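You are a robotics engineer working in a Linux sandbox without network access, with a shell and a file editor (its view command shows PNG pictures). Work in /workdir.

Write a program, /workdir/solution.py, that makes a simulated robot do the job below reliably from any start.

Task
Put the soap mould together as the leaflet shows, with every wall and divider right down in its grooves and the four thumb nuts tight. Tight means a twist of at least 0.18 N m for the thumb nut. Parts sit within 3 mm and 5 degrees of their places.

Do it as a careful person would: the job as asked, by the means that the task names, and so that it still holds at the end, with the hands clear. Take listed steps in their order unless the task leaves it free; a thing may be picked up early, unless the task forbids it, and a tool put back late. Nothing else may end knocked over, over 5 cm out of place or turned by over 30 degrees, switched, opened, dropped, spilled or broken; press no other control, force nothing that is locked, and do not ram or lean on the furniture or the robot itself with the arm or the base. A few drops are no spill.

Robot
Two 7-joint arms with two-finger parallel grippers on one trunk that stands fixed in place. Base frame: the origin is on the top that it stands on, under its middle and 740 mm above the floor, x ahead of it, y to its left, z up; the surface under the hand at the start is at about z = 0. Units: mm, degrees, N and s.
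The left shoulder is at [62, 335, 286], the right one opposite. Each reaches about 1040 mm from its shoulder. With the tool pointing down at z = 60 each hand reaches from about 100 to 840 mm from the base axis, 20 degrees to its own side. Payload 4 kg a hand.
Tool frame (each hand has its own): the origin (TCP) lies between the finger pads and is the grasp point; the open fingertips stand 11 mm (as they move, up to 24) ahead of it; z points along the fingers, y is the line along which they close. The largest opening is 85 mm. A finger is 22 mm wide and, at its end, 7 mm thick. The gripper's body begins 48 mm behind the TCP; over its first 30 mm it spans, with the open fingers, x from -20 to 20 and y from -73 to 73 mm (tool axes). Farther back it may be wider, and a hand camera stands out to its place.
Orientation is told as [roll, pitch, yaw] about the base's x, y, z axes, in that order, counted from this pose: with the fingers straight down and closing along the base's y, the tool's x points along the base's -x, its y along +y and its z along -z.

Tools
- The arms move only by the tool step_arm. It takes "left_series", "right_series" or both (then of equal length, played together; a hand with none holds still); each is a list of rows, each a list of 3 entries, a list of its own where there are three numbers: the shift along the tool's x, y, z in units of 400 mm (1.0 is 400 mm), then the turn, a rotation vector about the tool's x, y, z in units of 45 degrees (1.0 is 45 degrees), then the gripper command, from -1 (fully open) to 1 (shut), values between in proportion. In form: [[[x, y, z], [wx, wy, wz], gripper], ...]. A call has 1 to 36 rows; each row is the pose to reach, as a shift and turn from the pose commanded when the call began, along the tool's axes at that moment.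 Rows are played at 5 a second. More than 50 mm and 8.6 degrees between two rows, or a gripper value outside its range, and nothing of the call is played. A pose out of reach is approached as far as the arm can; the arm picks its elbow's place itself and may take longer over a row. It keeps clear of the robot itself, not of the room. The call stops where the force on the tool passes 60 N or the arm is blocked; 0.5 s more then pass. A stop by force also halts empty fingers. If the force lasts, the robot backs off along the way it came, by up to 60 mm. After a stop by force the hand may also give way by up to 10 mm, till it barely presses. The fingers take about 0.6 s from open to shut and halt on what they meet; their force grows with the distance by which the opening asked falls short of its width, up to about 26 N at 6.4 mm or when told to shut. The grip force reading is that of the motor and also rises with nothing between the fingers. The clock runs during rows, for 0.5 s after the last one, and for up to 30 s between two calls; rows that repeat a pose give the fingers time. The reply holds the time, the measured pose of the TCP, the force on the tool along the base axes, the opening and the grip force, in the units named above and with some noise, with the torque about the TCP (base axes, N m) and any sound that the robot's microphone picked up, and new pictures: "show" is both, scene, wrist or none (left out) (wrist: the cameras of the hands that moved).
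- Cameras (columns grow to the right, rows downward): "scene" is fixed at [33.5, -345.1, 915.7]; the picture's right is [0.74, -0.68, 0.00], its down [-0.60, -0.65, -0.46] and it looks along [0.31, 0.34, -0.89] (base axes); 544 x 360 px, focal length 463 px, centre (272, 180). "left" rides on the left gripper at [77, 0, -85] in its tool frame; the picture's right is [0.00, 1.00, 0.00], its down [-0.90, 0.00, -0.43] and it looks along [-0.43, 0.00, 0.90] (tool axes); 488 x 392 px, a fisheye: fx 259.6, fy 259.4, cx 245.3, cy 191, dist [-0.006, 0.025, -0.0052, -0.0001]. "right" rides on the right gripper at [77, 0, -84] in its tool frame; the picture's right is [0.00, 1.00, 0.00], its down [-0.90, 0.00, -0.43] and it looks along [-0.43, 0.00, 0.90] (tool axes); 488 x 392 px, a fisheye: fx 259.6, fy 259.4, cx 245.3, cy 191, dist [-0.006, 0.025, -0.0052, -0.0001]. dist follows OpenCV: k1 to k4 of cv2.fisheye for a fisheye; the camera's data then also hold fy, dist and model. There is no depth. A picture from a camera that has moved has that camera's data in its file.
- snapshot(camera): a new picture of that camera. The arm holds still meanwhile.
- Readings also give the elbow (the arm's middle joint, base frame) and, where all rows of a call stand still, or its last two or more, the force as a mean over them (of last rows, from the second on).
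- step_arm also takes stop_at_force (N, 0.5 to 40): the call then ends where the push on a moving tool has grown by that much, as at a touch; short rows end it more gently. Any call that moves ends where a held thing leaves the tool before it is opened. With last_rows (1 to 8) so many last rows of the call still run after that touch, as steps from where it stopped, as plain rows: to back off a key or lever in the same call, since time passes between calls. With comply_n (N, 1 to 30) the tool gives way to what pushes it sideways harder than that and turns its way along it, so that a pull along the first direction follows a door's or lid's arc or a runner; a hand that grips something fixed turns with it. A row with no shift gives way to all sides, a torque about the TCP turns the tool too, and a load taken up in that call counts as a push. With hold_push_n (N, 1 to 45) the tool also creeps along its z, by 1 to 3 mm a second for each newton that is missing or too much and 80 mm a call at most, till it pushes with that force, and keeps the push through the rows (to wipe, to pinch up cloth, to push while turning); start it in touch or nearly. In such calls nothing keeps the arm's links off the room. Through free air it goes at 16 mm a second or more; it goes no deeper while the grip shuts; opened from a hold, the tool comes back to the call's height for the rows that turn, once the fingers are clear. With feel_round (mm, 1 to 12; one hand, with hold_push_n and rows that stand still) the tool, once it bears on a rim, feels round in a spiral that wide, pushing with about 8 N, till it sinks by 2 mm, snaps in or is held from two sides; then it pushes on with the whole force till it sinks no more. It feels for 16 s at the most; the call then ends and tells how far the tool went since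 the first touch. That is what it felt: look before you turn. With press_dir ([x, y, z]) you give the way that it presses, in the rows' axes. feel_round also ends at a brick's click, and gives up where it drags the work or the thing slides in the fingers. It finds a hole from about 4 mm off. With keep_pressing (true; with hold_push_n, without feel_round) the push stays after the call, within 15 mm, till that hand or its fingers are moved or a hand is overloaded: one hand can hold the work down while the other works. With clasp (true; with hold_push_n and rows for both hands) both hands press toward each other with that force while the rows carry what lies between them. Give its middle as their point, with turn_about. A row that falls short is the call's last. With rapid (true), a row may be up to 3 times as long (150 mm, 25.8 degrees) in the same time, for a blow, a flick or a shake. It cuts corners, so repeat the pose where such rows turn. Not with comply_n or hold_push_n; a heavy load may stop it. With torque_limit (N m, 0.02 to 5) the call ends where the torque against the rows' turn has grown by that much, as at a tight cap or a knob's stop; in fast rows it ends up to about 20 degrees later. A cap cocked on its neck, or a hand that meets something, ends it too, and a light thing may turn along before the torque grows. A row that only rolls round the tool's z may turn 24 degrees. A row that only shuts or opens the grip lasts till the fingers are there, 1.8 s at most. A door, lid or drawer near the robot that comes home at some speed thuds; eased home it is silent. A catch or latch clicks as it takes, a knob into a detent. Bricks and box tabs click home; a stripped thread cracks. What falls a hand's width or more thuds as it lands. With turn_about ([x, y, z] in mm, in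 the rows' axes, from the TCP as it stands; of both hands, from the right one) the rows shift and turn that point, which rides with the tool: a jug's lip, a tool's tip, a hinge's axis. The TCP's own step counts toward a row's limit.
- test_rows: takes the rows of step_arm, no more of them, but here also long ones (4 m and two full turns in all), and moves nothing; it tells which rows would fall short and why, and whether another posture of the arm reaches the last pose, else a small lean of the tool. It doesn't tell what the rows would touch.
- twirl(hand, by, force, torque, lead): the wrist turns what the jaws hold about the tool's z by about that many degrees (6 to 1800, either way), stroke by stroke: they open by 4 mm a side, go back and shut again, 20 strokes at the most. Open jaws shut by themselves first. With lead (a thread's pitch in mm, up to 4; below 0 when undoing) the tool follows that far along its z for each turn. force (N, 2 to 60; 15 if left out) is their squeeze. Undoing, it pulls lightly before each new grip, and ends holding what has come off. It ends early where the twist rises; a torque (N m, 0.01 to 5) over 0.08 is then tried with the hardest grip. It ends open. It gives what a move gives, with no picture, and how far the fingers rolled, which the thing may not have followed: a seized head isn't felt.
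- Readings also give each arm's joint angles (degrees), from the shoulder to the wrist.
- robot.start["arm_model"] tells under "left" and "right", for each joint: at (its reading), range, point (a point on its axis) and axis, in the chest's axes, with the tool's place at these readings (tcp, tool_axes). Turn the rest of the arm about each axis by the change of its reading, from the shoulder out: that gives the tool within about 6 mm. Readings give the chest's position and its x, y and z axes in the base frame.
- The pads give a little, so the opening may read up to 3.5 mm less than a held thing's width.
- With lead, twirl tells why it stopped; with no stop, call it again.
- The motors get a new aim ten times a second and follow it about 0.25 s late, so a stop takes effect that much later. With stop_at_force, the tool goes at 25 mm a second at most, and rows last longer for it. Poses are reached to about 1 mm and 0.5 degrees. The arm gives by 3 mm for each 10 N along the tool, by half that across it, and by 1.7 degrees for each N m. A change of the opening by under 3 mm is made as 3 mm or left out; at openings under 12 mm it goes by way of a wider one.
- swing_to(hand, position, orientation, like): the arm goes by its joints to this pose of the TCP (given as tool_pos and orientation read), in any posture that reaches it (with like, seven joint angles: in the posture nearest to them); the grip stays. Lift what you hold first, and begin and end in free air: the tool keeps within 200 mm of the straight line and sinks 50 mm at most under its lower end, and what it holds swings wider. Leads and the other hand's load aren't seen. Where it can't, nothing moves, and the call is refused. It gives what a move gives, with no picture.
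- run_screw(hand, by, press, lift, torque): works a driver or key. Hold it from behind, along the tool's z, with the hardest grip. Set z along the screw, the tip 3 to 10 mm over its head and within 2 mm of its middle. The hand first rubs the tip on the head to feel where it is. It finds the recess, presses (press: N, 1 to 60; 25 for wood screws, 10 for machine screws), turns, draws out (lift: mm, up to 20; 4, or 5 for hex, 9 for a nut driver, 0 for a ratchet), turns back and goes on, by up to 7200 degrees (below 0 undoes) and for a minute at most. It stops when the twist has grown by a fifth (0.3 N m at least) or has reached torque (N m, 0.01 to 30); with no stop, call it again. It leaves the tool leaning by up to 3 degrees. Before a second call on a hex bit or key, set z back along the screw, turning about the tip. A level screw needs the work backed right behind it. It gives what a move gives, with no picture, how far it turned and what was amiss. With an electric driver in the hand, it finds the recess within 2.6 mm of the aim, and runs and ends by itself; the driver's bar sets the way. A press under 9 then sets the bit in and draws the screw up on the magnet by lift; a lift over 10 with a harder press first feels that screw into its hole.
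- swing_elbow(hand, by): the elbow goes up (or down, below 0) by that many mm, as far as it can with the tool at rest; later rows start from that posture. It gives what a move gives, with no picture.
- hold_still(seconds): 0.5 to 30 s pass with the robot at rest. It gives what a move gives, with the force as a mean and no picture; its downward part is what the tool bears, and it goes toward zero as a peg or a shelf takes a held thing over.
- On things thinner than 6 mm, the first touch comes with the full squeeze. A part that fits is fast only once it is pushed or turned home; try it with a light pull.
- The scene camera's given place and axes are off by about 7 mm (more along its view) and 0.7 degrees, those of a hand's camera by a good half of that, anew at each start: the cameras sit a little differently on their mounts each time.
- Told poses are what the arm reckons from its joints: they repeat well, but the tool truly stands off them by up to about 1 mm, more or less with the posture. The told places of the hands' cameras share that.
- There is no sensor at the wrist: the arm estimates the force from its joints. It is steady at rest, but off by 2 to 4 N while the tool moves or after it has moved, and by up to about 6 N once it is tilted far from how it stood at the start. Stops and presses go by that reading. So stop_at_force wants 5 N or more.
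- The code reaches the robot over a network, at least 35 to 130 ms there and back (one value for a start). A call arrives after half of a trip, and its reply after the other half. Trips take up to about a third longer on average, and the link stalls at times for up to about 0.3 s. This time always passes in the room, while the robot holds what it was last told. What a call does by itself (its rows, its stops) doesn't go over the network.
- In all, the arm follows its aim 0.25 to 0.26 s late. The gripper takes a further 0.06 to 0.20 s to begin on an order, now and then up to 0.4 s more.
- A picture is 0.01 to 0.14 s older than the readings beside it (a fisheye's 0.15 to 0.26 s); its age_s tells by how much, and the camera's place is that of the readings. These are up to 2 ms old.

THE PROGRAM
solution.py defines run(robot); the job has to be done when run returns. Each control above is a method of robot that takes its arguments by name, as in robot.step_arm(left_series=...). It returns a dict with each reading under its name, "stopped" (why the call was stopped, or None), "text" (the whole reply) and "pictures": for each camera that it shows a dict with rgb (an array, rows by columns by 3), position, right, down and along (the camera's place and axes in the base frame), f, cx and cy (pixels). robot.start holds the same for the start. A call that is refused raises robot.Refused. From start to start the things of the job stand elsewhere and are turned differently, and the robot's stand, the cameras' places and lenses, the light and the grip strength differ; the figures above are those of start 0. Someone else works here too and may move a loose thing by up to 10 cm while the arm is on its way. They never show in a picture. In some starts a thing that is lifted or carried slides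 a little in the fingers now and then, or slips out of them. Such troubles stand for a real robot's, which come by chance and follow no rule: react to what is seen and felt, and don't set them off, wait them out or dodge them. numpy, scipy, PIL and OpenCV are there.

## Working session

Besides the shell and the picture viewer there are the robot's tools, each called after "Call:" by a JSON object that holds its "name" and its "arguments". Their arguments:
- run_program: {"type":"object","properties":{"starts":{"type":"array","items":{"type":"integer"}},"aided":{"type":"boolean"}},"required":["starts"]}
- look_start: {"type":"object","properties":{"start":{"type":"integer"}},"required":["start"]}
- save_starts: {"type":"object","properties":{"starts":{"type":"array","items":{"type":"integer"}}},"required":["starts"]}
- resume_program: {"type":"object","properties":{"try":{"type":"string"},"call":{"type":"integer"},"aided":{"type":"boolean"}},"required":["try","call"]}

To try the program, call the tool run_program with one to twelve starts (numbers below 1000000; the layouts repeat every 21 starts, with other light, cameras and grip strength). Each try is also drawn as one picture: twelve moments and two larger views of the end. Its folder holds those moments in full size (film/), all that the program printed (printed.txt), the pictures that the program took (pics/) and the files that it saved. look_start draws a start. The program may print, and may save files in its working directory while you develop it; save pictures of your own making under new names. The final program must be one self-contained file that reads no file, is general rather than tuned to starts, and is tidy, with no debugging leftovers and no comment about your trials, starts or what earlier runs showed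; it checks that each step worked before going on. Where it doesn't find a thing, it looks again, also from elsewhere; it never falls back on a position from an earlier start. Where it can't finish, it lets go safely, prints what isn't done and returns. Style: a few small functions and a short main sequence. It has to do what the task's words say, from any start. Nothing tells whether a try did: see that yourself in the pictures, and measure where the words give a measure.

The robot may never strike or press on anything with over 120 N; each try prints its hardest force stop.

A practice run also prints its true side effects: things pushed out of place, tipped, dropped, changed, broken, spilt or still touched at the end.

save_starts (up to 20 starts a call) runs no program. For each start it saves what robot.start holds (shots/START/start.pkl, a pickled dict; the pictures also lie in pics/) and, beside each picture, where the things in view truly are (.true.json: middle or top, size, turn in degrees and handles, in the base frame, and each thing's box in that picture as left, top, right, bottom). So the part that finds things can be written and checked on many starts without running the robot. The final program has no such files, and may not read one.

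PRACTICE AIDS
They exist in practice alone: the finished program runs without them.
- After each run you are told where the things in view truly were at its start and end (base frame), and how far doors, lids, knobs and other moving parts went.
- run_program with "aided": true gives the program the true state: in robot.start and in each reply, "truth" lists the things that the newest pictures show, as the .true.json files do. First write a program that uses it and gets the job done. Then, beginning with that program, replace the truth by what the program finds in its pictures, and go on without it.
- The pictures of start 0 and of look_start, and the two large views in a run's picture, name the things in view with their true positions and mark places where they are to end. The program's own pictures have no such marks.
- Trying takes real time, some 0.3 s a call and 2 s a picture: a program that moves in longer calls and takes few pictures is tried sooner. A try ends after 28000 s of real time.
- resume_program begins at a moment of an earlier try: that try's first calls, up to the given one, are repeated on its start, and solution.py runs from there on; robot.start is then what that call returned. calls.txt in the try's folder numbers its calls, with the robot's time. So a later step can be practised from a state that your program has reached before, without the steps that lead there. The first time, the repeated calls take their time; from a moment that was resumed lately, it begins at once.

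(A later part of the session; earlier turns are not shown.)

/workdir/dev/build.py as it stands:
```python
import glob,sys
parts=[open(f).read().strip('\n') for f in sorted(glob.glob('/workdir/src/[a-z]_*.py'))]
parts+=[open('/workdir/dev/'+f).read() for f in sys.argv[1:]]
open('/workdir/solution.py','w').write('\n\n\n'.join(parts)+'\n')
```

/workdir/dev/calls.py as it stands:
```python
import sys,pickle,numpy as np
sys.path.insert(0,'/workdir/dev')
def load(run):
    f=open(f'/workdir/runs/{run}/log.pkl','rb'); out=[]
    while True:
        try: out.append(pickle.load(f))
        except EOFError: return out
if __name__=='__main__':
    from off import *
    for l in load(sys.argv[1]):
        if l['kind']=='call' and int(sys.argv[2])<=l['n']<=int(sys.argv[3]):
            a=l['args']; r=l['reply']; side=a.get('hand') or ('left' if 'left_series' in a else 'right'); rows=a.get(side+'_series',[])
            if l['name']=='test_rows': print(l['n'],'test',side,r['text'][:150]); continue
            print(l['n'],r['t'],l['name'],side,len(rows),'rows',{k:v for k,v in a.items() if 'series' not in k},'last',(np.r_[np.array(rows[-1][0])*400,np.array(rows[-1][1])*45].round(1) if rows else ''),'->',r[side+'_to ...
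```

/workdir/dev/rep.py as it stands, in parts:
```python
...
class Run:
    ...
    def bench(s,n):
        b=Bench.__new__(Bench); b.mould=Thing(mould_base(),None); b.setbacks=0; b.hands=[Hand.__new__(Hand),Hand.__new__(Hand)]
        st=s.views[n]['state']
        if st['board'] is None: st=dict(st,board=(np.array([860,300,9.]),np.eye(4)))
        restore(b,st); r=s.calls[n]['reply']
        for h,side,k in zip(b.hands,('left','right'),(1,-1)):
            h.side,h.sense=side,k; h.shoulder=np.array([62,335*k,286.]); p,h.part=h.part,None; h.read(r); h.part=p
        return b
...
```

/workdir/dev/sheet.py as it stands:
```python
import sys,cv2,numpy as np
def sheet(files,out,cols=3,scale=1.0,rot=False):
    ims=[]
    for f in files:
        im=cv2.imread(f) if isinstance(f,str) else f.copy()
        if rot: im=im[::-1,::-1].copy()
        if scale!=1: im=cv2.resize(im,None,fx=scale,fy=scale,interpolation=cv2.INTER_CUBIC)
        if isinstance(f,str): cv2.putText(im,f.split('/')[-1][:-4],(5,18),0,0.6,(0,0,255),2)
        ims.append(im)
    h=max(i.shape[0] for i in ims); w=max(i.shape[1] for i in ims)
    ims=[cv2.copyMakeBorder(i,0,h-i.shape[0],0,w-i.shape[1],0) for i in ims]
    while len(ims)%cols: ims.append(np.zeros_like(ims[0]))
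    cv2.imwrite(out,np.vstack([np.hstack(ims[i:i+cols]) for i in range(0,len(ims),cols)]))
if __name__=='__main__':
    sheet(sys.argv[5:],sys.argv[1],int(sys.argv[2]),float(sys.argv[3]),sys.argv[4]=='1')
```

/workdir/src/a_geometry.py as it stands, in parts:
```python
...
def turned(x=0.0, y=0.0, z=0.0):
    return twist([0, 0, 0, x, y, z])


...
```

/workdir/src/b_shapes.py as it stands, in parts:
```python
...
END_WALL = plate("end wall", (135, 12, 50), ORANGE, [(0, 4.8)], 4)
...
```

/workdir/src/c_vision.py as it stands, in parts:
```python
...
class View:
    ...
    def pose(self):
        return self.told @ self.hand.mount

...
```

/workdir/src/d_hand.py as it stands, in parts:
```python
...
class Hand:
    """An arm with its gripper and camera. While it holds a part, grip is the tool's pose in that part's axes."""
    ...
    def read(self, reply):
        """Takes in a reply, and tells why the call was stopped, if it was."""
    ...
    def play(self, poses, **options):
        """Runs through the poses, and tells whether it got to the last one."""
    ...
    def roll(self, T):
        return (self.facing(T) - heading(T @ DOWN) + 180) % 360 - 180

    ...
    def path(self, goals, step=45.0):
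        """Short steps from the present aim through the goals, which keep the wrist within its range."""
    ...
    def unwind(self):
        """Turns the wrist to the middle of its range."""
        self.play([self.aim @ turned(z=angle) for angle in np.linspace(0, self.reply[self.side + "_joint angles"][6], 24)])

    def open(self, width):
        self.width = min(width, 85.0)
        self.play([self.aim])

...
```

Call:
{"name": "run_program", "arguments": {"starts": [0,1,3,4,5,7,13,18,20,34], "aided": true}}

```text
start 0: the program ran to its end; ended at 196 s after 161 calls; force stops 0; side effects: none; picture: runs/013_start0/film.png
truly, at the start (base frame, mm): mould base middle [405.0, 139.0, 53.0], turned -89.0 degrees; long wall middle [372.0, 369.0, 34.0], turned 1.0 degrees; end wall middle [301.0, -152.0, 34.0], turned -179.0 degrees; clamp bar middle [360.0, -259.0, 25.0], turned -89.0 degrees; long wall middle [373.0, 315.0, 34.0], turned 1.0 degrees; end wall middle [457.0, -150.0, 34.0], turned 1.0 degrees; clamp bar middle [361.0, -313.0, 25.0], turned -89.0 degrees; long divider middle [371.0, 424.0, 30.0], turned 1.0 degrees; short divider middle [306.0, -207.0, 30.0], turned 1.0 degrees; short divider middle [454.0, -205.0, 30.0], turned 1.0 degrees; short divider middle [340.0, 478.0, 30.0], turned 1.0 degrees; thumb nut middle [208.0, 270.0, 13.0], turned 98.0 degrees; thumb nut middle [249.0, 177.0, 17.0], turned -89.0 degrees; thumb nut middle [255.0, 129.0, 17.0], turned 116.0 degrees; thumb nut middle [251.0, 47.0, 17.0], turned -89.0 degrees; mould leaflet middle [649.0, 119.0, 133.0], turned -91.0 degrees
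truly, at the end (base frame, mm): mould base middle [405.0, 139.0, 53.0], turned -89.0 degrees; long wall middle [372.0, 369.0, 34.0], turned 1.0 degrees; end wall middle [301.0, -152.0, 34.0], turned -179.0 degrees; clamp bar middle [360.0, -259.0, 25.0], turned -89.0 degrees; long wall middle [373.0, 315.0, 34.0], turned 1.0 degrees; end wall middle [457.0, -150.0, 34.0], turned 1.0 degrees; clamp bar middle [361.0, -313.0, 25.0], turned -89.0 degrees; long divider middle [371.0, 424.0, 30.0], turned 1.0 degrees; short divider middle [306.0, -207.0, 30.0], turned 1.0 degrees; short divider middle [454.0, -205.0, 30.0], turned 1.0 degrees; short divider middle [340.0, 478.0, 30.0], turned 1.0 degrees; thumb nut middle [208.0, 270.0, 13.0], turned 98.0 degrees; thumb nut middle [249.0, 177.0, 17.0], turned -89.0 degrees; thumb nut middle [255.0, 129.0, 17.0], turned 116.0 degrees; thumb nut middle [251.0, 47.0, 17.0], turned -89.0 degrees; mould board middle [376.0, 94.0, 11.0], turned -89.0 degrees
Setback: the left hand did not get where it should
Setback: the left hand did not get where it should
Setback: the left hand did not get where it should
Setback: the left hand did not get where it should
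Setback: the left hand did not get where it should
Setback: the left hand did not get where it should
Setback: the left hand did not get where it should
Setback: the left hand did not get where it should
Setback: the left hand did not get where it should
Setback: the left hand did not get where it should
Setback: the left hand did not get where it should
Setback: the left hand did not get where it should
Not done. Still to fit: 2 x long wall, 2 x end wall, 1 x long divider, 3 x short divider, 2 x clamp bar, 4 x thumb nut - nuts still to tighten: 4
Setback: the left hand did not get where it should
Setback: the left hand did not get where it should
Setback: the left hand did not get where it should
Setback: the left hand did not get where it should

start 1: the program ran to its end; ended at 186 s after 161 calls; force stops 0; side effects: none; picture: runs/013_start1/film.png
truly, at the start (base frame, mm): mould base middle [410.0, 140.0, 53.0], turned -90.0 degrees; long wall middle [380.0, 370.0, 34.0], turned 0.0 degrees; end wall middle [302.0, -150.0, 34.0], turned -180.0 degrees; clamp bar middle [360.0, -258.0, 25.0], turned -90.0 degrees; long wall middle [380.0, 316.0, 34.0], turned 0.0 degrees; end wall middle [458.0, -150.0, 34.0], turned 0.0 degrees; clamp bar middle [360.0, -312.0, 25.0], turned -90.0 degrees; long divider middle [380.0, 425.0, 30.0], turned 0.0 degrees; short divider middle [306.0, -205.0, 30.0], turned 0.0 degrees; short divider middle [454.0, -205.0, 30.0], turned 0.0 degrees; short divider middle [350.0, 480.0, 30.0], turned 0.0 degrees; thumb nut middle [255.0, 245.0, 17.0], turned -90.0 degrees; thumb nut middle [265.0, 188.0, 17.0], turned 88.0 degrees; thumb nut middle [255.0, 115.0, 17.0], turned -90.0 degrees; thumb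 nut middle [255.0, 50.0, 17.0], turned -90.0 degrees; mould leaflet middle [643.0, 125.0, 133.0], turned -90.0 degrees
truly, at the end (base frame, mm): mould base middle [410.0, 140.0, 53.0], turned -90.0 degrees; long wall middle [380.0, 370.0, 34.0], turned 0.0 degrees; end wall middle [302.0, -150.0, 34.0], turned -180.0 degrees; clamp bar middle [360.0, -258.0, 25.0], turned -90.0 degrees; long wall middle [380.0, 316.0, 34.0], turned 0.0 degrees; end wall middle [458.0, -150.0, 34.0], turned 0.0 degrees; clamp bar middle [360.0, -312.0, 25.0], turned -90.0 degrees; long divider middle [380.0, 425.0, 30.0], turned 0.0 degrees; short divider middle [306.0, -205.0, 30.0], turned 0.0 degrees; short divider middle [454.0, -205.0, 30.0], turned 0.0 degrees; short divider middle [350.0, 480.0, 30.0], turned 0.0 degrees; thumb nut middle [255.0, 245.0, 17.0], turned -90.0 degrees; thumb nut middle [265.0, 188.0, 17.0], turned 88.0 degrees; thumb nut middle [255.0, 115.0, 17.0], turned -90.0 degrees; thumb nut middle [255.0, 50.0, 17.0], turned -90.0 degrees; mould board middle [380.0, 95.0, 11.0], turned -90.0 degrees
Setback: the left hand did not get where it should
Setback: the left hand did not get where it should
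Setback: the left hand did not get where it should
Setback: the left hand did not get where it should
Setback: the left hand did not get where it should
Setback: the left hand did not get where it should
Setback: the left hand did not get where it should
Setback: the left hand did not get where it should
Setback: the left hand did not get where it should
Setback: the left hand did not get where it should
Setback: the left hand did not get where it should
Setback: the left hand did not get where it should
Not done. Still to fit: 2 x long wall, 2 x end wall, 1 x long divider, 3 x short divider, 2 x clamp bar, 4 x thumb nut - nuts still to tighten: 4
Setback: the left hand did not get where it should
Setback: the left hand did not get where it should
Setback: the left hand did not get where it should
Setback: the left hand did not get where it should

start 3: the program ran to its end; ended at 194 s after 161 calls; force stops 0; side effects: none; picture: runs/013_start3/film.png
truly, at the start (base frame, mm): mould base middle [310.0, 140.0, 53.0], turned -90.0 degrees; long wall middle [280.0, 370.0, 34.0], turned 0.0 degrees; end wall middle [202.0, -150.0, 34.0], turned 180.0 degrees; clamp bar middle [260.0, -258.0, 25.0], turned -90.0 degrees; long wall middle [280.0, 316.0, 34.0], turned 0.0 degrees; end wall middle [358.0, -150.0, 34.0], turned 0.0 degrees; clamp bar middle [260.0, -312.0, 25.0], turned -90.0 degrees; long divider middle [280.0, 425.0, 30.0], turned 0.0 degrees; short divider middle [206.0, -205.0, 30.0], turned 0.0 degrees; short divider middle [354.0, -205.0, 30.0], turned 0.0 degrees; short divider middle [250.0, 480.0, 30.0], turned 0.0 degrees; thumb nut middle [121.0, 259.0, 12.0], turned 93.0 degrees; thumb nut middle [142.0, 208.0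, 17.0], turned -108.0 degrees; thumb nut middle [121.0, 117.0, 12.0], turned 85.0 degrees; thumb nut middle [132.0, 57.0, 17.0], turned 22.0 degrees; mould leaflet middle [548.0, 163.0, 133.0], turned -90.0 degrees
truly, at the end (base frame, mm): mould base middle [310.0, 140.0, 53.0], turned -90.0 degrees; long wall middle [280.0, 370.0, 34.0], turned 0.0 degrees; end wall middle [202.0, -150.0, 34.0], turned 180.0 degrees; clamp bar middle [260.0, -258.0, 25.0], turned -90.0 degrees; long wall middle [280.0, 316.0, 34.0], turned 0.0 degrees; end wall middle [358.0, -150.0, 34.0], turned 0.0 degrees; clamp bar middle [260.0, -312.0, 25.0], turned -90.0 degrees; long divider middle [280.0, 425.0, 30.0], turned 0.0 degrees; short divider middle [206.0, -205.0, 30.0], turned 0.0 degrees; short divider middle [354.0, -205.0, 30.0], turned 0.0 degrees; short divider middle [250.0, 480.0, 30.0], turned 0.0 degrees; thumb nut middle [121.0, 259.0, 12.0], turned 93.0 degrees; thumb nut middle [142.0, 208.0, 17.0], turned -108.0 degrees; thumb nut middle [121.0, 117.0, 12.0], turned 85.0 degrees; thumb nut middle [132.0, 57.0, 17.0], turned 22.0 degrees; mould board middle [280.0, 95.0, 11.0], turned -90.0 degrees
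Setback: the left hand did not get where it should
Setback: the left hand did not get where it should
Setback: the left hand did not get where it should
Setback: the left hand did not get where it should
Setback: the left hand did not get where it should
Setback: the left hand did not get where it should
Setback: the left hand did not get where it should
Setback: the left hand did not get where it should
Setback: the left hand did not get where it should
Setback: the left hand did not get where it should
Setback: the left hand did not get where it should
Setback: the left hand did not get where it should
Not done. Still to fit: 2 x long wall, 2 x end wall, 1 x long divider, 3 x short divider, 2 x clamp bar, 4 x thumb nut - nuts still to tighten: 4
Setback: the left hand did not get where it should
Setback: the left hand did not get where it should
Setback: the left hand did not get where it should
Setback: the left hand did not get where it should

start 4: the program ran to its end; ended at 186 s after 161 calls; force stops 0; side effects: none; picture: runs/013_start4/film.png
truly, at the start (base frame, mm): mould base middle [310.0, 140.0, 53.0], turned -90.0 degrees; long wall middle [264.0, 379.0, 34.0], turned 6.0 degrees; end wall middle [202.0, -150.0, 34.0], turned 180.0 degrees; clamp bar middle [260.0, -258.0, 25.0], turned -90.0 degrees; long wall middle [280.0, 316.0, 34.0], turned 0.0 degrees; end wall middle [358.0, -150.0, 34.0], turned 0.0 degrees; clamp bar middle [260.0, -312.0, 25.0], turned -90.0 degrees; long divider middle [280.0, 425.0, 30.0], turned 0.0 degrees; short divider middle [206.0, -205.0, 30.0], turned 0.0 degrees; short divider middle [354.0, -205.0, 30.0], turned 0.0 degrees; short divider middle [250.0, 480.0, 30.0], turned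 0.0 degrees; thumb nut middle [155.0, 245.0, 17.0], turned -90.0 degrees; thumb nut middle [122.0, 184.0, 12.0], turned 131.0 degrees; thumb nut middle [170.0, 118.0, 17.0], turned -102.0 degrees; thumb nut middle [131.0, 58.0, 17.0], turned 27.0 degrees; mould leaflet middle [545.0, 95.0, 133.0], turned -90.0 degrees
truly, at the end (base frame, mm): mould base middle [310.0, 140.0, 53.0], turned -90.0 degrees; long wall middle [264.0, 379.0, 34.0], turned 6.0 degrees; end wall middle [202.0, -150.0, 34.0], turned 180.0 degrees; clamp bar middle [260.0, -258.0, 25.0], turned -90.0 degrees; long wall middle [280.0, 316.0, 34.0], turned 0.0 degrees; end wall middle [358.0, -150.0, 34.0], turned 0.0 degrees; clamp bar middle [260.0, -312.0, 25.0], turned -90.0 degrees; long divider middle [280.0, 425.0, 30.0], turned 0.0 degrees; short divider middle [206.0, -205.0, 30.0], turned 0.0 degrees; short divider middle [354.0, -205.0, 30.0], turned 0.0 degrees; short divider middle [250.0, 480.0, 30.0], turned 0.0 degrees; thumb nut middle [155.0, 245.0, 17.0], turned -90.0 degrees; thumb nut middle [122.0, 184.0, 12.0], turned 131.0 degrees; thumb nut middle [170.0, 118.0, 17.0], turned -102.0 degrees; thumb nut middle [131.0, 58.0, 17.0], turned 27.0 degrees; mould board middle [280.0, 95.0, 11.0], turned -90.0 degrees
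Setback: the left hand did not get where it should
Setback: the left hand did not get where it should
Setback: the left hand did not get where it should
Setback: the left hand did not get where it should
Setback: the left hand did not get where it should
Setback: the left hand did not get where it should
Setback: the left hand did not get where it should
Setback: the left hand did not get where it should
Setback: the left hand did not get where it should
Setback: the left hand did not get where it should
Setback: the left hand did not get where it should
Setback: the left hand did not get where it should
Not done. Still to fit: 2 x long wall, 2 x end wall, 1 x long divider, 3 x short divider, 2 x clamp bar, 4 x thumb nut - nuts still to tighten: 4
Setback: the left hand did not get where it should
Setback: the left hand did not get where it should
Setback: the left hand did not get where it should
Setback: the left hand did not get where it should

start 5: the program ran to its end; ended at 185 s after 161 calls; force stops 0; side effects: none; picture: runs/013_start5/film.png
truly, at the start (base frame, mm): mould base middle [410.0, 140.0, 53.0], turned -90.0 degrees; long wall middle [380.0, 370.0, 34.0], turned 0.0 degrees; end wall middle [302.0, -150.0, 34.0], turned 180.0 degrees; clamp bar middle [360.0, -258.0, 25.0], turned -90.0 degrees; long wall middle [380.0, 316.0, 34.0], turned 0.0 degrees; end wall middle [458.0, -150.0, 34.0], turned 0.0 degrees; clamp bar middle [360.0, -312.0, 25.0], turned -90.0 degrees; long divider middle [380.0, 425.0, 30.0], turned 0.0 degrees; short divider middle [306.0, -205.0, 30.0], turned 0.0 degrees; short divider middle [454.0, -205.0, 30.0], turned 0.0 degrees; short divider middle [350.0, 480.0, 30.0], turned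 0.0 degrees; thumb nut middle [255.0, 245.0, 17.0], turned -90.0 degrees; thumb nut middle [255.0, 180.0, 17.0], turned -90.0 degrees; thumb nut middle [221.0, 96.0, 11.0], turned 149.0 degrees; thumb nut middle [234.0, 39.0, 17.0], turned -136.0 degrees; mould leaflet middle [645.0, 95.0, 133.0], turned -90.0 degrees
truly, at the end (base frame, mm): mould base middle [410.0, 140.0, 53.0], turned -90.0 degrees; long wall middle [380.0, 370.0, 34.0], turned 0.0 degrees; end wall middle [302.0, -150.0, 34.0], turned 180.0 degrees; clamp bar middle [360.0, -258.0, 25.0], turned -90.0 degrees; long wall middle [380.0, 316.0, 34.0], turned 0.0 degrees; end wall middle [458.0, -150.0, 34.0], turned 0.0 degrees; clamp bar middle [360.0, -312.0, 25.0], turned -90.0 degrees; long divider middle [380.0, 425.0, 30.0], turned 0.0 degrees; short divider middle [306.0, -205.0, 30.0], turned 0.0 degrees; short divider middle [454.0, -205.0, 30.0], turned 0.0 degrees; short divider middle [350.0, 480.0, 30.0], turned 0.0 degrees; thumb nut middle [255.0, 245.0, 17.0], turned -90.0 degrees; thumb nut middle [255.0, 180.0, 17.0], turned -90.0 degrees; thumb nut middle [221.0, 96.0, 11.0], turned 149.0 degrees; thumb nut middle [234.0, 39.0, 17.0], turned -136.0 degrees; mould board middle [380.0, 95.0, 11.0], turned -90.0 degrees
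Setback: the left hand did not get where it should
Setback: the left hand did not get where it should
Setback: the left hand did not get where it should
Setback: the left hand did not get where it should
Setback: the left hand did not get where it should
Setback: the left hand did not get where it should
Setback: the left hand did not get where it should
Setback: the left hand did not get where it should
Setback: the left hand did not get where it should
Setback: the left hand did not get where it should
Setback: the left hand did not get where it should
Setback: the left hand did not get where it should
Not done. Still to fit: 2 x long wall, 2 x end wall, 1 x long divider, 3 x short divider, 2 x clamp bar, 4 x thumb nut - nuts still to tighten: 4
Setback: the left hand did not get where it should
Setback: the left hand did not get where it should
Setback: the left hand did not get where it should
Setback: the left hand did not get where it should

start 7: the program ran to its end; ended at 200 s after 161 calls; force stops 0; side effects: none; picture: runs/013_start7/film.png
truly, at the start (base frame, mm): mould base middle [403.0, 141.0, 53.0], turned -90.0 degrees; long wall middle [372.0, 371.0, 34.0], turned 0.0 degrees; end wall middle [297.0, -149.0, 34.0], turned -180.0 degrees; clamp bar middle [356.0, -257.0, 25.0], turned -90.0 degrees; long wall middle [372.0, 317.0, 34.0], turned 0.0 degrees; end wall middle [453.0, -148.0, 34.0], turned 0.0 degrees; clamp bar middle [356.0, -311.0, 25.0], turned -90.0 degrees; long divider middle [372.0, 426.0, 30.0], turned 0.0 degrees; short divider middle [302.0, -204.0, 30.0], turned 0.0 degrees; short divider middle [450.0, -203.0, 30.0], turned 0.0 degrees; short divider middle [341.0, 481.0, 30.0], turned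 0.0 degrees; thumb nut middle [226.0, 245.0, 17.0], turned 124.0 degrees; thumb nut middle [248.0, 180.0, 17.0], turned -90.0 degrees; thumb nut middle [231.0, 111.0, 17.0], turned -177.0 degrees; thumb nut middle [249.0, 50.0, 17.0], turned -90.0 degrees; mould leaflet middle [645.0, 82.0, 133.0], turned -89.0 degrees
truly, at the end (base frame, mm): mould base middle [403.0, 141.0, 53.0], turned -90.0 degrees; long wall middle [372.0, 371.0, 34.0], turned 0.0 degrees; end wall middle [297.0, -149.0, 34.0], turned -180.0 degrees; clamp bar middle [356.0, -257.0, 25.0], turned -90.0 degrees; long wall middle [372.0, 317.0, 34.0], turned 0.0 degrees; end wall middle [453.0, -148.0, 34.0], turned 0.0 degrees; clamp bar middle [356.0, -311.0, 25.0], turned -90.0 degrees; long divider middle [372.0, 426.0, 30.0], turned 0.0 degrees; short divider middle [302.0, -204.0, 30.0], turned 0.0 degrees; short divider middle [450.0, -203.0, 30.0], turned 0.0 degrees; short divider middle [341.0, 481.0, 30.0], turned 0.0 degrees; thumb nut middle [226.0, 245.0, 17.0], turned 124.0 degrees; thumb nut middle [248.0, 180.0, 17.0], turned -90.0 degrees; thumb nut middle [231.0, 111.0, 17.0], turned -177.0 degrees; thumb nut middle [249.0, 50.0, 17.0], turned -90.0 degrees; mould board middle [374.0, 96.0, 11.0], turned -90.0 degrees
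Setback: the left hand did not get where it should
Setback: the left hand did not get where it should
Setback: the left hand did not get where it should
Setback: the left hand did not get where it should
Setback: the left hand did not get where it should
Setback: the left hand did not get where it should
Setback: the left hand did not get where it should
Setback: the left hand did not get where it should
Setback: the left hand did not get where it should
Setback: the left hand did not get where it should
Setback: the left hand did not get where it should
Setback: the left hand did not get where it should
Not done. Still to fit: 2 x long wall, 2 x end wall, 1 x long divider, 3 x short divider, 2 x clamp bar, 4 x thumb nut - nuts still to tighten: 4
Setback: the left hand did not get where it should
Setback: the left hand did not get where it should
Setback: the left hand did not get where it should
Setback: the left hand did not get where it should

start 13: the program ran to its end; ended at 190 s after 161 calls; force stops 0; side effects: none; picture: runs/013_start13/film.png
truly, at the start (base frame, mm): mould base middle [410.0, 140.0, 53.0], turned -90.0 degrees; long wall middle [380.0, 370.0, 34.0], turned 0.0 degrees; end wall middle [302.0, -150.0, 34.0], turned 180.0 degrees; clamp bar middle [360.0, -258.0, 25.0], turned -90.0 degrees; long wall middle [380.0, 316.0, 34.0], turned 0.0 degrees; end wall middle [458.0, -150.0, 34.0], turned 0.0 degrees; clamp bar middle [360.0, -312.0, 25.0], turned -90.0 degrees; long divider middle [380.0, 425.0, 30.0], turned 0.0 degrees; short divider middle [306.0, -205.0, 30.0], turned 0.0 degrees; short divider middle [454.0, -205.0, 30.0], turned 0.0 degrees; short divider middle [350.0, 480.0, 30.0], turned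 0.0 degrees; thumb nut middle [238.0, 230.0, 17.0], turned -107.0 degrees; thumb nut middle [255.0, 180.0, 17.0], turned -90.0 degrees; thumb nut middle [255.0, 115.0, 17.0], turned -90.0 degrees; thumb nut middle [255.0, 50.0, 17.0], turned -90.0 degrees; mould board middle [380.0, 95.0, 11.0], turned -90.0 degrees
truly, at the end (base frame, mm): mould base middle [410.0, 140.0, 53.0], turned -90.0 degrees; long wall middle [380.0, 370.0, 34.0], turned 0.0 degrees; end wall middle [302.0, -150.0, 34.0], turned 180.0 degrees; clamp bar middle [360.0, -258.0, 25.0], turned -90.0 degrees; long wall middle [380.0, 316.0, 34.0], turned 0.0 degrees; end wall middle [458.0, -150.0, 34.0], turned 0.0 degrees; clamp bar middle [360.0, -312.0, 25.0], turned -90.0 degrees; long divider middle [380.0, 425.0, 30.0], turned 0.0 degrees; short divider middle [306.0, -205.0, 30.0], turned 0.0 degrees; short divider middle [454.0, -205.0, 30.0], turned 0.0 degrees; short divider middle [350.0, 480.0, 30.0], turned 0.0 degrees; thumb nut middle [238.0, 230.0, 17.0], turned -107.0 degrees; thumb nut middle [255.0, 180.0, 17.0], turned -90.0 degrees; thumb nut middle [255.0, 115.0, 17.0], turned -90.0 degrees; thumb nut middle [255.0, 50.0, 17.0], turned -90.0 degrees; mould board middle [380.0, 95.0, 11.0], turned -90.0 degrees
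Setback: the left hand did not get where it should
Setback: the left hand did not get where it should
Setback: the left hand did not get where it should
Setback: the left hand did not get where it should
Setback: the left hand did not get where it should
Setback: the left hand did not get where it should
Setback: the left hand did not get where it should
Setback: the left hand did not get where it should
Setback: the left hand did not get where it should
Setback: the left hand did not get where it should
Setback: the left hand did not get where it should
Setback: the left hand did not get where it should
Not done. Still to fit: 2 x long wall, 2 x end wall, 1 x long divider, 3 x short divider, 2 x clamp bar, 4 x thumb nut - nuts still to tighten: 4
Setback: the left hand did not get where it should
Setback: the left hand did not get where it should
Setback: the left hand did not get where it should
Setback: the left hand did not get where it should

start 18: the program ran to its end; ended at 198 s after 161 calls; force stops 0; side effects: none; picture: runs/013_start18/film.png
truly, at the start (base frame, mm): mould base middle [310.0, 140.0, 53.0], turned -90.0 degrees; long wall middle [280.0, 370.0, 34.0], turned 0.0 degrees; end wall middle [202.0, -150.0, 34.0], turned 180.0 degrees; clamp bar middle [260.0, -258.0, 25.0], turned -90.0 degrees; long wall middle [280.0, 316.0, 34.0], turned 0.0 degrees; end wall middle [358.0, -150.0, 34.0], turned 0.0 degrees; clamp bar middle [260.0, -312.0, 25.0], turned -90.0 degrees; long divider middle [280.0, 425.0, 30.0], turned 0.0 degrees; short divider middle [206.0, -205.0, 30.0], turned 0.0 degrees; short divider middle [354.0, -205.0, 30.0], turned 0.0 degrees; short divider middle [250.0, 480.0, 30.0], turned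 0.0 degrees; thumb nut middle [121.0, 232.0, 12.0], turned 50.0 degrees; thumb nut middle [155.0, 180.0, 17.0], turned -90.0 degrees; thumb nut middle [121.0, 120.0, 10.0], turned 23.0 degrees; thumb nut middle [155.0, 50.0, 17.0], turned -90.0 degrees; mould leaflet middle [545.0, 95.0, 133.0], turned -90.0 degrees
truly, at the end (base frame, mm): mould base middle [310.0, 140.0, 53.0], turned -90.0 degrees; long wall middle [280.0, 370.0, 34.0], turned 0.0 degrees; end wall middle [202.0, -150.0, 34.0], turned 180.0 degrees; clamp bar middle [260.0, -258.0, 25.0], turned -90.0 degrees; long wall middle [280.0, 316.0, 34.0], turned 0.0 degrees; end wall middle [358.0, -150.0, 34.0], turned 0.0 degrees; clamp bar middle [260.0, -312.0, 25.0], turned -90.0 degrees; long divider middle [280.0, 425.0, 30.0], turned 0.0 degrees; short divider middle [206.0, -205.0, 30.0], turned 0.0 degrees; short divider middle [354.0, -205.0, 30.0], turned 0.0 degrees; short divider middle [250.0, 480.0, 30.0], turned 0.0 degrees; thumb nut middle [121.0, 232.0, 12.0], turned 50.0 degrees; thumb nut middle [155.0, 180.0, 17.0], turned -90.0 degrees; thumb nut middle [121.0, 120.0, 10.0], turned 23.0 degrees; thumb nut middle [155.0, 50.0, 17.0], turned -90.0 degrees; mould board middle [280.0, 95.0, 11.0], turned -90.0 degrees
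Setback: the left hand did not get where it should
Setback: the left hand did not get where it should
Setback: the left hand did not get where it should
Setback: the left hand did not get where it should
Setback: the left hand did not get where it should
Setback: the left hand did not get where it should
Setback: the left hand did not get where it should
Setback: the left hand did not get where it should
Setback: the left hand did not get where it should
Setback: the left hand did not get where it should
Setback: the left hand did not get where it should
Setback: the left hand did not get where it should
Not done. Still to fit: 2 x long wall, 2 x end wall, 1 x long divider, 3 x short divider, 2 x clamp bar, 4 x thumb nut - nuts still to tighten: 4
Setback: the left hand did not get where it should
Setback: the left hand did not get where it should
Setback: the left hand did not get where it should
Setback: the left hand did not get where it should

start 20: the program ran to its end; ended at 201 s after 161 calls; force stops 0; side effects: none; picture: runs/013_start20/film.png
truly, at the start (base frame, mm): mould base middle [310.0, 140.0, 53.0], turned -90.0 degrees; long wall middle [280.0, 370.0, 34.0], turned 0.0 degrees; end wall middle [202.0, -150.0, 34.0], turned 180.0 degrees; clamp bar middle [260.0, -258.0, 25.0], turned -90.0 degrees; long wall middle [280.0, 316.0, 34.0], turned 0.0 degrees; end wall middle [358.0, -150.0, 34.0], turned 0.0 degrees; clamp bar middle [260.0, -312.0, 25.0], turned -90.0 degrees; long divider middle [280.0, 425.0, 30.0], turned 0.0 degrees; short divider middle [206.0, -205.0, 30.0], turned 0.0 degrees; short divider middle [354.0, -205.0, 30.0], turned 0.0 degrees; short divider middle [250.0, 480.0, 30.0], turned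 0.0 degrees; thumb nut middle [155.0, 245.0, 17.0], turned -90.0 degrees; thumb nut middle [134.0, 170.0, 17.0], turned 33.0 degrees; thumb nut middle [121.0, 105.0, 11.0], turned -159.0 degrees; thumb nut middle [155.0, 50.0, 17.0], turned -90.0 degrees; mould leaflet middle [545.0, 95.0, 133.0], turned -90.0 degrees
truly, at the end (base frame, mm): mould base middle [310.0, 140.0, 53.0], turned -90.0 degrees; long wall middle [280.0, 370.0, 34.0], turned 0.0 degrees; end wall middle [202.0, -150.0, 34.0], turned 180.0 degrees; clamp bar middle [260.0, -258.0, 25.0], turned -90.0 degrees; long wall middle [280.0, 316.0, 34.0], turned 0.0 degrees; end wall middle [358.0, -150.0, 34.0], turned 0.0 degrees; clamp bar middle [260.0, -312.0, 25.0], turned -90.0 degrees; long divider middle [280.0, 425.0, 30.0], turned 0.0 degrees; short divider middle [206.0, -205.0, 30.0], turned 0.0 degrees; short divider middle [354.0, -205.0, 30.0], turned 0.0 degrees; short divider middle [250.0, 480.0, 30.0], turned 0.0 degrees; thumb nut middle [155.0, 245.0, 17.0], turned -90.0 degrees; thumb nut middle [134.0, 170.0, 17.0], turned 33.0 degrees; thumb nut middle [121.0, 105.0, 11.0], turned -159.0 degrees; thumb nut middle [155.0, 50.0, 17.0], turned -90.0 degrees; mould board middle [280.0, 95.0, 11.0], turned -90.0 degrees
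Setback: the left hand did not get where it should
Setback: the left hand did not get where it should
Setback: the left hand did not get where it should
Setback: the left hand did not get where it should
Setback: the left hand did not get where it should
Setback: the left hand did not get where it should
Setback: the left hand did not get where it should
Setback: the left hand did not get where it should
Setback: the left hand did not get where it should
Setback: the left hand did not get where it should
Setback: the left hand did not get where it should
Setback: the left hand did not get where it should
Not done. Still to fit: 2 x long wall, 2 x end wall, 1 x long divider, 3 x short divider, 2 x clamp bar, 4 x thumb nut - nuts still to tighten: 4
Setback: the left hand did not get where it should
Setback: the left hand did not get where it should
Setback: the left hand did not get where it should
Setback: the left hand did not get where it should

start 34: the program ran to its end; ended at 184 s after 161 calls; force stops 0; side effects: none; picture: runs/013_start34/film.png
truly, at the start (base frame, mm): mould base middle [410.0, 140.0, 53.0], turned -90.0 degrees; long wall middle [380.0, 370.0, 34.0], turned 0.0 degrees; end wall middle [302.0, -150.0, 34.0], turned -180.0 degrees; clamp bar middle [360.0, -258.0, 25.0], turned -90.0 degrees; long wall middle [380.0, 316.0, 34.0], turned 0.0 degrees; end wall middle [458.0, -150.0, 34.0], turned 0.0 degrees; clamp bar middle [360.0, -312.0, 25.0], turned -90.0 degrees; long divider middle [380.0, 425.0, 30.0], turned 0.0 degrees; short divider middle [306.0, -205.0, 30.0], turned 0.0 degrees; short divider middle [454.0, -205.0, 30.0], turned 0.0 degrees; short divider middle [350.0, 480.0, 30.0], turned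 0.0 degrees; thumb nut middle [238.0, 230.0, 17.0], turned -107.0 degrees; thumb nut middle [255.0, 180.0, 17.0], turned -90.0 degrees; thumb nut middle [255.0, 115.0, 17.0], turned -90.0 degrees; thumb nut middle [255.0, 50.0, 17.0], turned -90.0 degrees; mould board middle [380.0, 95.0, 11.0], turned -90.0 degrees
truly, at the end (base frame, mm): mould base middle [410.0, 140.0, 53.0], turned -90.0 degrees; long wall middle [380.0, 370.0, 34.0], turned 0.0 degrees; end wall middle [302.0, -150.0, 34.0], turned -180.0 degrees; clamp bar middle [360.0, -258.0, 25.0], turned -90.0 degrees; long wall middle [380.0, 316.0, 34.0], turned 0.0 degrees; end wall middle [458.0, -150.0, 34.0], turned 0.0 degrees; clamp bar middle [360.0, -312.0, 25.0], turned -90.0 degrees; long divider middle [380.0, 425.0, 30.0], turned 0.0 degrees; short divider middle [306.0, -205.0, 30.0], turned 0.0 degrees; short divider middle [454.0, -205.0, 30.0], turned 0.0 degrees; short divider middle [350.0, 480.0, 30.0], turned 0.0 degrees; thumb nut middle [238.0, 230.0, 17.0], turned -107.0 degrees; thumb nut middle [255.0, 180.0, 17.0], turned -90.0 degrees; thumb nut middle [255.0, 115.0, 17.0], turned -90.0 degrees; thumb nut middle [255.0, 50.0, 17.0], turned -90.0 degrees; mould board middle [380.0, 95.0, 11.0], turned -90.0 degrees
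Setback: the left hand did not get where it should
Setback: the left hand did not get where it should
Setback: the left hand did not get where it should
Setback: the left hand did not get where it should
Setback: the left hand did not get where it should
Setback: the left hand did not get where it should
Setback: the left hand did not get where it should
Setback: the left hand did not get where it should
Setback: the left hand did not get where it should
Setback: the left hand did not get where it should
Setback: the left hand did not get where it should
Setback: the left hand did not get where it should
Not done. Still to fit: 2 x long wall, 2 x end wall, 1 x long divider, 3 x short divider, 2 x clamp bar, 4 x thumb nut - nuts still to tighten: 4
Setback: the left hand did not get where it should
Setback: the left hand did not get where it should
Setback: the left hand did not get where it should
Setback: the left hand did not get where it should
```

```bash
cd /workdir; python3 dev/calls.py 013_start0 1 14 j | cut -c1-330; python3 - <<'E'
import sys; sys.path.insert(0,'dev')
from calls import load
L=[l for l in load('013_start0') if l['kind']=='call']
for l in L[:16]:
    print(l['n'],[x for x in l['reply']['text'].split('\n') if not x.startswith(('left_','right_','t:','chest'))])
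E
```

```text
1 3.6 step_arm left 24 rows {} last [  0.    0.    0.    0.    0.  140.8] -> [453.1, 79.4, 321.6] [0.0, -0.4, -80.4] w 85.0 F [-0.2, 1.9, -1.2] J [  -2.   63. -114.   76.   67.  117.  175.] ['left hand out of reach, approached as far as the arm can: row 15 (row 15: joint 6, 7 at its end (1 is at the shoulder); short by 1.0 mm an
2 9.1 step_arm right 24 rows {} last [  0.    0.    0.    0.    0.  139.2] -> [402.4, -222.4, 279.7] [-0.2, 0.0, -139.2] w 85.0 F [0.5, -1.4, 1.1] J [-14.  12. -37. 101.   7.  70.  15.] ["right joints allow a turn about the tool's z of: [200.0, -220.0]"]
3 11.3 step_arm right 7 rows {} last [-172.   165.1   -0.3   -0.1    0.    40.8] -> [379.5, -460.5, 280.4] [-0.1, 0.2, -179.8] w 85.0 F [-0.8, 1.0, -1.6] J [-37.   8. -16. 104.   2.  69.  20.] ["right joints allow a turn about the tool's z of: [200.0, -160.0]"]
4 12.1 step_arm left 13 rows {} last [ 49.2 -45.6  41.3   0.3   0.3  99.6] -> [451.9, 79.8, 322.0] [0.0, -0.3, -80.9] w 85.0 F [-0.5, -0.3, -0.8] J [  -2.   63. -114.   76.   67.  117.  176.] ['left hand out of reach, approached as far as the arm can: row 1 (row 1: joint 6, 7 at its end (1 is at the shoulder); short by 5.0 mm an
5 12.9 step_arm left 1 rows {'show': 'wrist'} last [ 0.  0. -0. -0. -0.  0.] -> [451.8, 79.7, 321.9] [0.0, -0.3, -80.9] w 85.0 F [-0.5, -0.3, -0.8] J [  -2.   63. -114.   76.   67.  117.  176.] ["left joints allow a turn about the tool's z of: [0.0, -360.0]"]
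6 13.8 step_arm left 13 rows {} last [ 160.7 -178.7   41.1    0.3    0.2   99.1] -> [449.0, 80.6, 320.9] [0.1, -0.3, -81.8] w 85.0 F [0.5, 0.6, -0.6] J [  -2.   63. -114.   77.   67.  117.  176.] ['left hand out of reach, approached as far as the arm can: row 1 (row 1: joint 6, 7 at its end (1 is at the shoulder); short by 16.0 
7 14.6 step_arm left 1 rows {'show': 'wrist'} last [ 0.  0.  0.  0. -0. -0.] -> [448.7, 80.4, 320.6] [0.1, -0.3, -81.8] w 85.0 F [0.2, 0.7, -0.8] J [  -2.   63. -114.   77.   67.  117.  176.] ["left joints allow a turn about the tool's z of: [0.0, -360.0]"]
8 15.4 step_arm left 13 rows {} last [224.4 -17.2  39.6   0.3   0.1  98.2] -> [447.4, 81.3, 320.3] [0.1, -0.3, -81.8] w 85.0 F [-0.2, 1.2, -0.4] J [  -2.   63. -114.   77.   66.  117.  176.] ['left hand out of reach, approached as far as the arm can: row 1 (row 1: joint 6, 7 at its end (1 is at the shoulder); short by 16.0 mm an
9 16.2 step_arm left 1 rows {'show': 'wrist'} last [ 0.  0.  0.  0. -0. -0.] -> [447.4, 81.3, 320.3] [0.1, -0.3, -81.8] w 85.0 F [-0.2, 1.3, -0.4] J [  -2.   63. -114.   77.   66.  117.  176.] ["left joints allow a turn about the tool's z of: [0.0, -360.0]"]
10 17.1 step_arm left 13 rows {} last [ 333.9 -151.4   38.3    0.3    0.1   98.2] -> [444.6, 84.8, 318.9] [0.4, -0.7, -82.9] w 85.0 F [-0.8, -0.8, -0.6] J [  -3.   64. -116.   79.   67.  117.  175.] ['left hand out of reach, approached as far as the arm can: row 1 (row 1: joint 6, 7 at its end (1 is at the shoulder); short by 24
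11 17.9 step_arm left 1 rows {'show': 'wrist'} last [ 0. -0.  0. -0. -0. -0.] -> [444.7, 84.7, 318.8] [0.4, -0.7, -82.8] w 85.0 F [-0.8, -0.7, -0.7] J [  -3.   64. -116.   79.   67.  117.  175.] ["left joints allow a turn about the tool's z of: [0.0, -360.0]"]
12 18.8 step_arm left 12 rows {} last [398.2   4.5  34.    0.9   0.2  97.1] -> [443.2, 86.9, 318.6] [0.7, -0.5, -83.2] w 85.0 F [-0.8, 0.1, -1.0] J [  -3.   64. -116.   79.   67.  117.  175.] ['left hand out of reach, approached as far as the arm can: row 1 (row 1: joint 6, 7 at its end (1 is at the shoulder); short by 31.0 mm a
13 19.6 step_arm left 1 rows {'show': 'wrist'} last [ 0. -0.  0.  0.  0.  0.] -> [443.3, 86.8, 318.3] [0.6, -0.5, -83.2] w 85.0 F [-0.9, 0.1, -1.0] J [  -3.   64. -116.   79.   67.  117.  175.] ["left joints allow a turn about the tool's z of: [0.0, -360.0]"]
14 20.4 step_arm left 13 rows {} last [378.3 -19.   35.    0.9  -0.2  96.8] -> [441.7, 89.8, 317.4] [0.6, -0.5, -83.7] w 85.0 F [-1.0, 0.4, -1.7] J [  -4.   64. -116.   80.   67.  117.  175.] ['left hand out of reach, approached as far as the arm can: row 1 (row 1: joint 6, 7 at its end (1 is at the shoulder); short by 29.0 mm a
1 ['left hand out of reach, approached as far as the arm can: row 15 (row 15: joint 6, 7 at its end (1 is at the shoulder); short by 1.0 mm and 5.0 degrees)', "left joints allow a turn about the tool's z of: [0.0, -360.0]"]
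2 ["right joints allow a turn about the tool's z of: [200.0, -220.0]"]
3 ["right joints allow a turn about the tool's z of: [200.0, -160.0]"]
4 ['left hand out of reach, approached as far as the arm can: row 1 (row 1: joint 6, 7 at its end (1 is at the shoulder); short by 5.0 mm and 7.0 degrees)', "left joints allow a turn about the tool's z of: [0.0, -360.0]"]
5 ["left joints allow a turn about the tool's z of: [0.0, -360.0]"]
6 ['left hand out of reach, approached as far as the arm can: row 1 (row 1: joint 6, 7 at its end (1 is at the shoulder); short by 16.0 mm and 7.0 degrees)', "left joints allow a turn about the tool's z of: [0.0, -360.0]"]
7 ["left joints allow a turn about the tool's z of: [0.0, -360.0]"]
8 ['left hand out of reach, approached as far as the arm can: row 1 (row 1: joint 6, 7 at its end (1 is at the shoulder); short by 16.0 mm and 7.0 degrees)', "left joints allow a turn about the tool's z of: [0.0, -360.0]"]
9 ["left joints allow a turn about the tool's z of: [0.0, -360.0]"]
10 ['left hand out of reach, approached as far as the arm can: row 1 (row 1: joint 6, 7 at its end (1 is at the shoulder); short by 24.0 mm and 7.0 degrees)', "left joints allow a turn about the tool's z of: [0.0, -360.0]"]
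11 ["left joints allow a turn about the tool's z of: [0.0, -360.0]"]
12 ['left hand out of reach, approached as far as the arm can: row 1 (row 1: joint 6, 7 at its end (1 is at the shoulder); short by 31.0 mm and 8.0 degrees)', "left joints allow a turn about the tool's z of: [0.0, -360.0]"]
13 ["left joints allow a turn about the tool's z of: [0.0, -360.0]"]
14 ['left hand out of reach, approached as far as the arm can: row 1 (row 1: joint 6, 7 at its end (1 is at the shoulder); short by 29.0 mm and 8.0 degrees)', "left joints allow a turn about the tool's z of: [0.0, -360.0]"]
15 ['left hand out of reach, approached as far as the arm can: row 2 (row 2: joint 6, 7 at its end (1 is at the shoulder); short by 1.0 mm and 7.0 degrees)', "left joints allow a turn about the tool's z of: [0.0, -360.0]"]
16 ["right joints allow a turn about the tool's z of: [180.0, -180.0]"]
```

```bash
cd /workdir && python3 - <<'E'
import sys,pickle,numpy as np; sys.path.insert(0,'dev')
exec(open('dev/rep.py').read())
for n in range(21):
    s=pickle.load(open(f'shots/{n}/start.pkl','rb'))
    class R: start=s
    out=[]
    for side in('left','right'):
        h=Hand(R,side); m=s['arm_model'][side]
        out.append((side,s[side+'_orientation'][2],np.round(s[side+'_joint angles']).astype(int).tolist(),'roll',round(float(h.roll(h.pose))),'ax7.z',round(float(np.dot(m['axis'][6],h.pose[:3,2])),2)))
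    if n in(0,1,2,3,16) or abs(s['left_joint angles'][6]-140)>30 or abs(s['right_joint angles'][6]-140)>30: print(n,*out)
print(m['range'])
print(s['text'][-600:])
R=Run('012_start2')
for n in (1,3,10,15,20,25,30,35,45,52,95,120):
    r=R.calls[n]['reply']
    if 'left_joint angles' in r:
        b=R.bench(sorted(R.views)[20]); 
        for h in b.hands: h.part=None; h.read(r)
        print(n,[(round(float(h.roll(h.pose))),r[h.side+'_joint angles'][6]) for h in b.hands],[x for x in r['text'].split('\n') if 'allow' in x])
E
```

```text
0 ('left', 0.0, [19, 23, -20, 76, 8, 82, 141], 'roll', 142, 'ax7.z', 1.0) ('right', 0.0, [-35, 22, -71, 100, 22, 73, 139], 'roll', -147, 'ax7.z', -1.0)
1 ('left', 0.2, [10, 26, -32, 86, 14, 72, 136], 'roll', 143, 'ax7.z', 1.0) ('right', 0.0, [-26, 18, -63, 86, 16, 85, 143], 'roll', -144, 'ax7.z', -1.0)
2 ('left', 0.0, [13, 25, -28, 84, 12, 74, 138], 'roll', 143, 'ax7.z', 1.0) ('right', 0.0, [-36, 34, -78, 85, 33, 87, 139], 'roll', -155, 'ax7.z', -1.0)
3 ('left', 0.2, [8, 25, -32, 89, 13, 70, 138], 'roll', 144, 'ax7.z', 1.0) ('right', 0.0, [-28, 26, -55, 92, 22, 73, 150], 'roll', -156, 'ax7.z', -1.0)
16 ('left', 0.0, [13, 24, -28, 81, 12, 78, 138], 'roll', 143, 'ax7.z', 1.0) ('right', 0.2, [20, 34, 51, 80, -27, 79, -148], 'roll', -174, 'ax7.z', -1.0)
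[[-175.0, 175.0], [-126.0, 126.0], [-175.0, 175.0], [2.0, 145.0], [-175.0, 175.0], [-117.0, 117.0], [-175.0, 175.0]]
[0.0, 0.0, -0.1]
left_ft_force: [0.0, 0.0, 0.0]
left_moment: [0.0, 0.0, 0.0]
left_width: 85.2
left_finger_force: 0.1
left_joint angles: [11.5, 23.4, -26.0, 89.4, 10.8, 69.7, 140.6]
left_elbow: [223.0, 303.0, 673.0]
right_tool_pos: [450.6, -303.9, 273.4]
right_orientation: [0.0, 0.0, -0.1]
right_ft_force: [0.0, 0.0, 0.0]
right_moment: [0.0, 0.0, 0.0]
right_width: 85.2
right_finger_force: 0.1
right_joint angles: [-46.5, 41.1, -88.9, 95.9, 41.3, 84.8, 133.4]
right_elbow: [239.1, -535.0, 607.0]
chest position: [0.2, 0.0, 285.8]
chest axes: [[1.0, -0.0004, 0.0], [0.0004, 1.0, 0.0], [0.0, 0.0, 1.0]]
1 [(143, 138.1), (-6, 15.5)] ["right joints allow a turn about the tool's z of: [190.0, -230.0]"]
3 [(-37, -30.1), (-7, 15.5)] ["left joints allow a turn about the tool's z of: [270.0, -150.0]"]
10 [(18, 34.1), (-7, 15.5)] ["left joints allow a turn about the tool's z of: [150.0, -270.0]"]
15 [(17, 29.4), (54, -60.7)] ["right joints allow a turn about the tool's z of: [130.0, -270.0]"]
20 [(17, 29.4), (31, -27.0)] ["right joints allow a turn about the tool's z of: [150.0, -260.0]"]
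25 [(17, 29.4), (1, -19.1)] ["right joints allow a turn about the tool's z of: [240.0, -210.0]"]
30 [(17, 29.4), (-119, 96.3)] ["right joints allow a turn about the tool's z of: [340.0, -80.0]"]
35 [(0, 15.6), (-7, -1.4)] ["left joints allow a turn about the tool's z of: [240.0, -260.0]"]
52 [(50, 56.4), (-7, -1.2)] ["left joints allow a turn about the tool's z of: [200.0, -310.0]"]
95 [(112, 100.9), (-7, -1.1)] ["left joints allow a turn about the tool's z of: [100.0, -330.0]"]
120 [(124, 117.1), (-7, -1.1)] ["left joints allow a turn about the tool's z of: [70.0, -330.0]"]
```

```bash
cd /workdir && python3 - <<'E'
s=open('src/d_hand.py').read()
s=s.replace('''        self.play([self.aim @ turned(z=angle) for angle in np.linspace(0, self.reply[self.side + "_joint angles"][6], 24)])''','''        wound = self.sense * self.reply[self.side + "_joint angles"][6]
        self.play([self.aim @ turned(z=angle) for angle in np.linspace(0, -wound, 24)])''')
open('src/d_hand.py','w').write(s)
open('dev/short.py','w').write('''
_install2 = install
def install(b, shape, slots):
    if shape is END_WALL: raise Unfinished
    return _install2(b, shape, slots)
''')
E
python3 dev/build.py log.py short.py
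```

```text
(no output)
```

Call:
{"name": "run_program", "arguments": {"starts": [16], "aided": true}}

```text
start 16: the program ran to its end; ended at 192 s after 94 calls; force stops 0; side effects: none; picture: runs/014_start16/film.png
truly, at the start (base frame, mm): mould base middle [410.0, 140.0, 53.0], turned -90.0 degrees; long wall middle [380.0, 370.0, 34.0], turned 0.0 degrees; end wall middle [302.0, -150.0, 34.0], turned 180.0 degrees; clamp bar middle [360.0, -258.0, 25.0], turned -90.0 degrees; long wall middle [380.0, 316.0, 34.0], turned 0.0 degrees; end wall middle [458.0, -150.0, 34.0], turned 0.0 degrees; clamp bar middle [360.0, -312.0, 25.0], turned -90.0 degrees; long divider middle [380.0, 425.0, 30.0], turned 0.0 degrees; short divider middle [306.0, -205.0, 30.0], turned 0.0 degrees; short divider middle [454.0, -205.0, 30.0], turned 0.0 degrees; short divider middle [350.0, 480.0, 30.0], turned 0.0 degrees; thumb nut middle [255.0, 245.0, 17.0], turned -90.0 degrees; thumb nut middle [255.0, 180.0, 17.0], turned -90.0 degrees; thumb nut middle [248.0, 99.0, 17.0], turned 56.0 degrees; thumb nut middle [255.0, 50.0, 17.0], turned -90.0 degrees; mould leaflet middle [647.0, 100.0, 133.0], turned -90.0 degrees
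truly, at the end (base frame, mm): mould base middle [410.0, 140.0, 53.0], turned -90.0 degrees; long wall middle [482.0, 140.0, 46.0], turned 90.0 degrees; end wall middle [302.0, -150.0, 34.0], turned 180.0 degrees; clamp bar middle [360.0, -258.0, 25.0], turned -90.0 degrees; long wall middle [339.0, 140.0, 46.0], turned -90.0 degrees; end wall middle [458.0, -150.0, 34.0], turned 0.0 degrees; clamp bar middle [360.0, -312.0, 25.0], turned -90.0 degrees; long divider middle [380.0, 425.0, 30.0], turned 0.0 degrees; short divider middle [306.0, -205.0, 30.0], turned 0.0 degrees; short divider middle [454.0, -205.0, 30.0], turned 0.0 degrees; short divider middle [350.0, 480.0, 30.0], turned 0.0 degrees; thumb nut middle [255.0, 245.0, 17.0], turned -90.0 degrees; thumb nut middle [255.0, 180.0, 17.0], turned -90.0 degrees; thumb nut middle [248.0, 99.0, 17.0], turned 56.0 degrees; thumb nut middle [255.0, 50.0, 17.0], turned -90.0 degrees; blue t-shirt middle [161.0, 672.0, 37.0], its own corners (two of the hem, then the upper outer ends) [[143.0, 630.0, 8.0], [148.0, 696.0, 7.0], [143.0, 763.0, 7.0], [204.0, 617.0, 7.0]], the middle of its top edge [171.0, 711.0, 42.0], 20% lying open
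Not done. Still to fit: 2 x end wall, 1 x long divider, 3 x short divider, 2 x clamp bar, 4 x thumb nut - nuts still to tighten: 4
```

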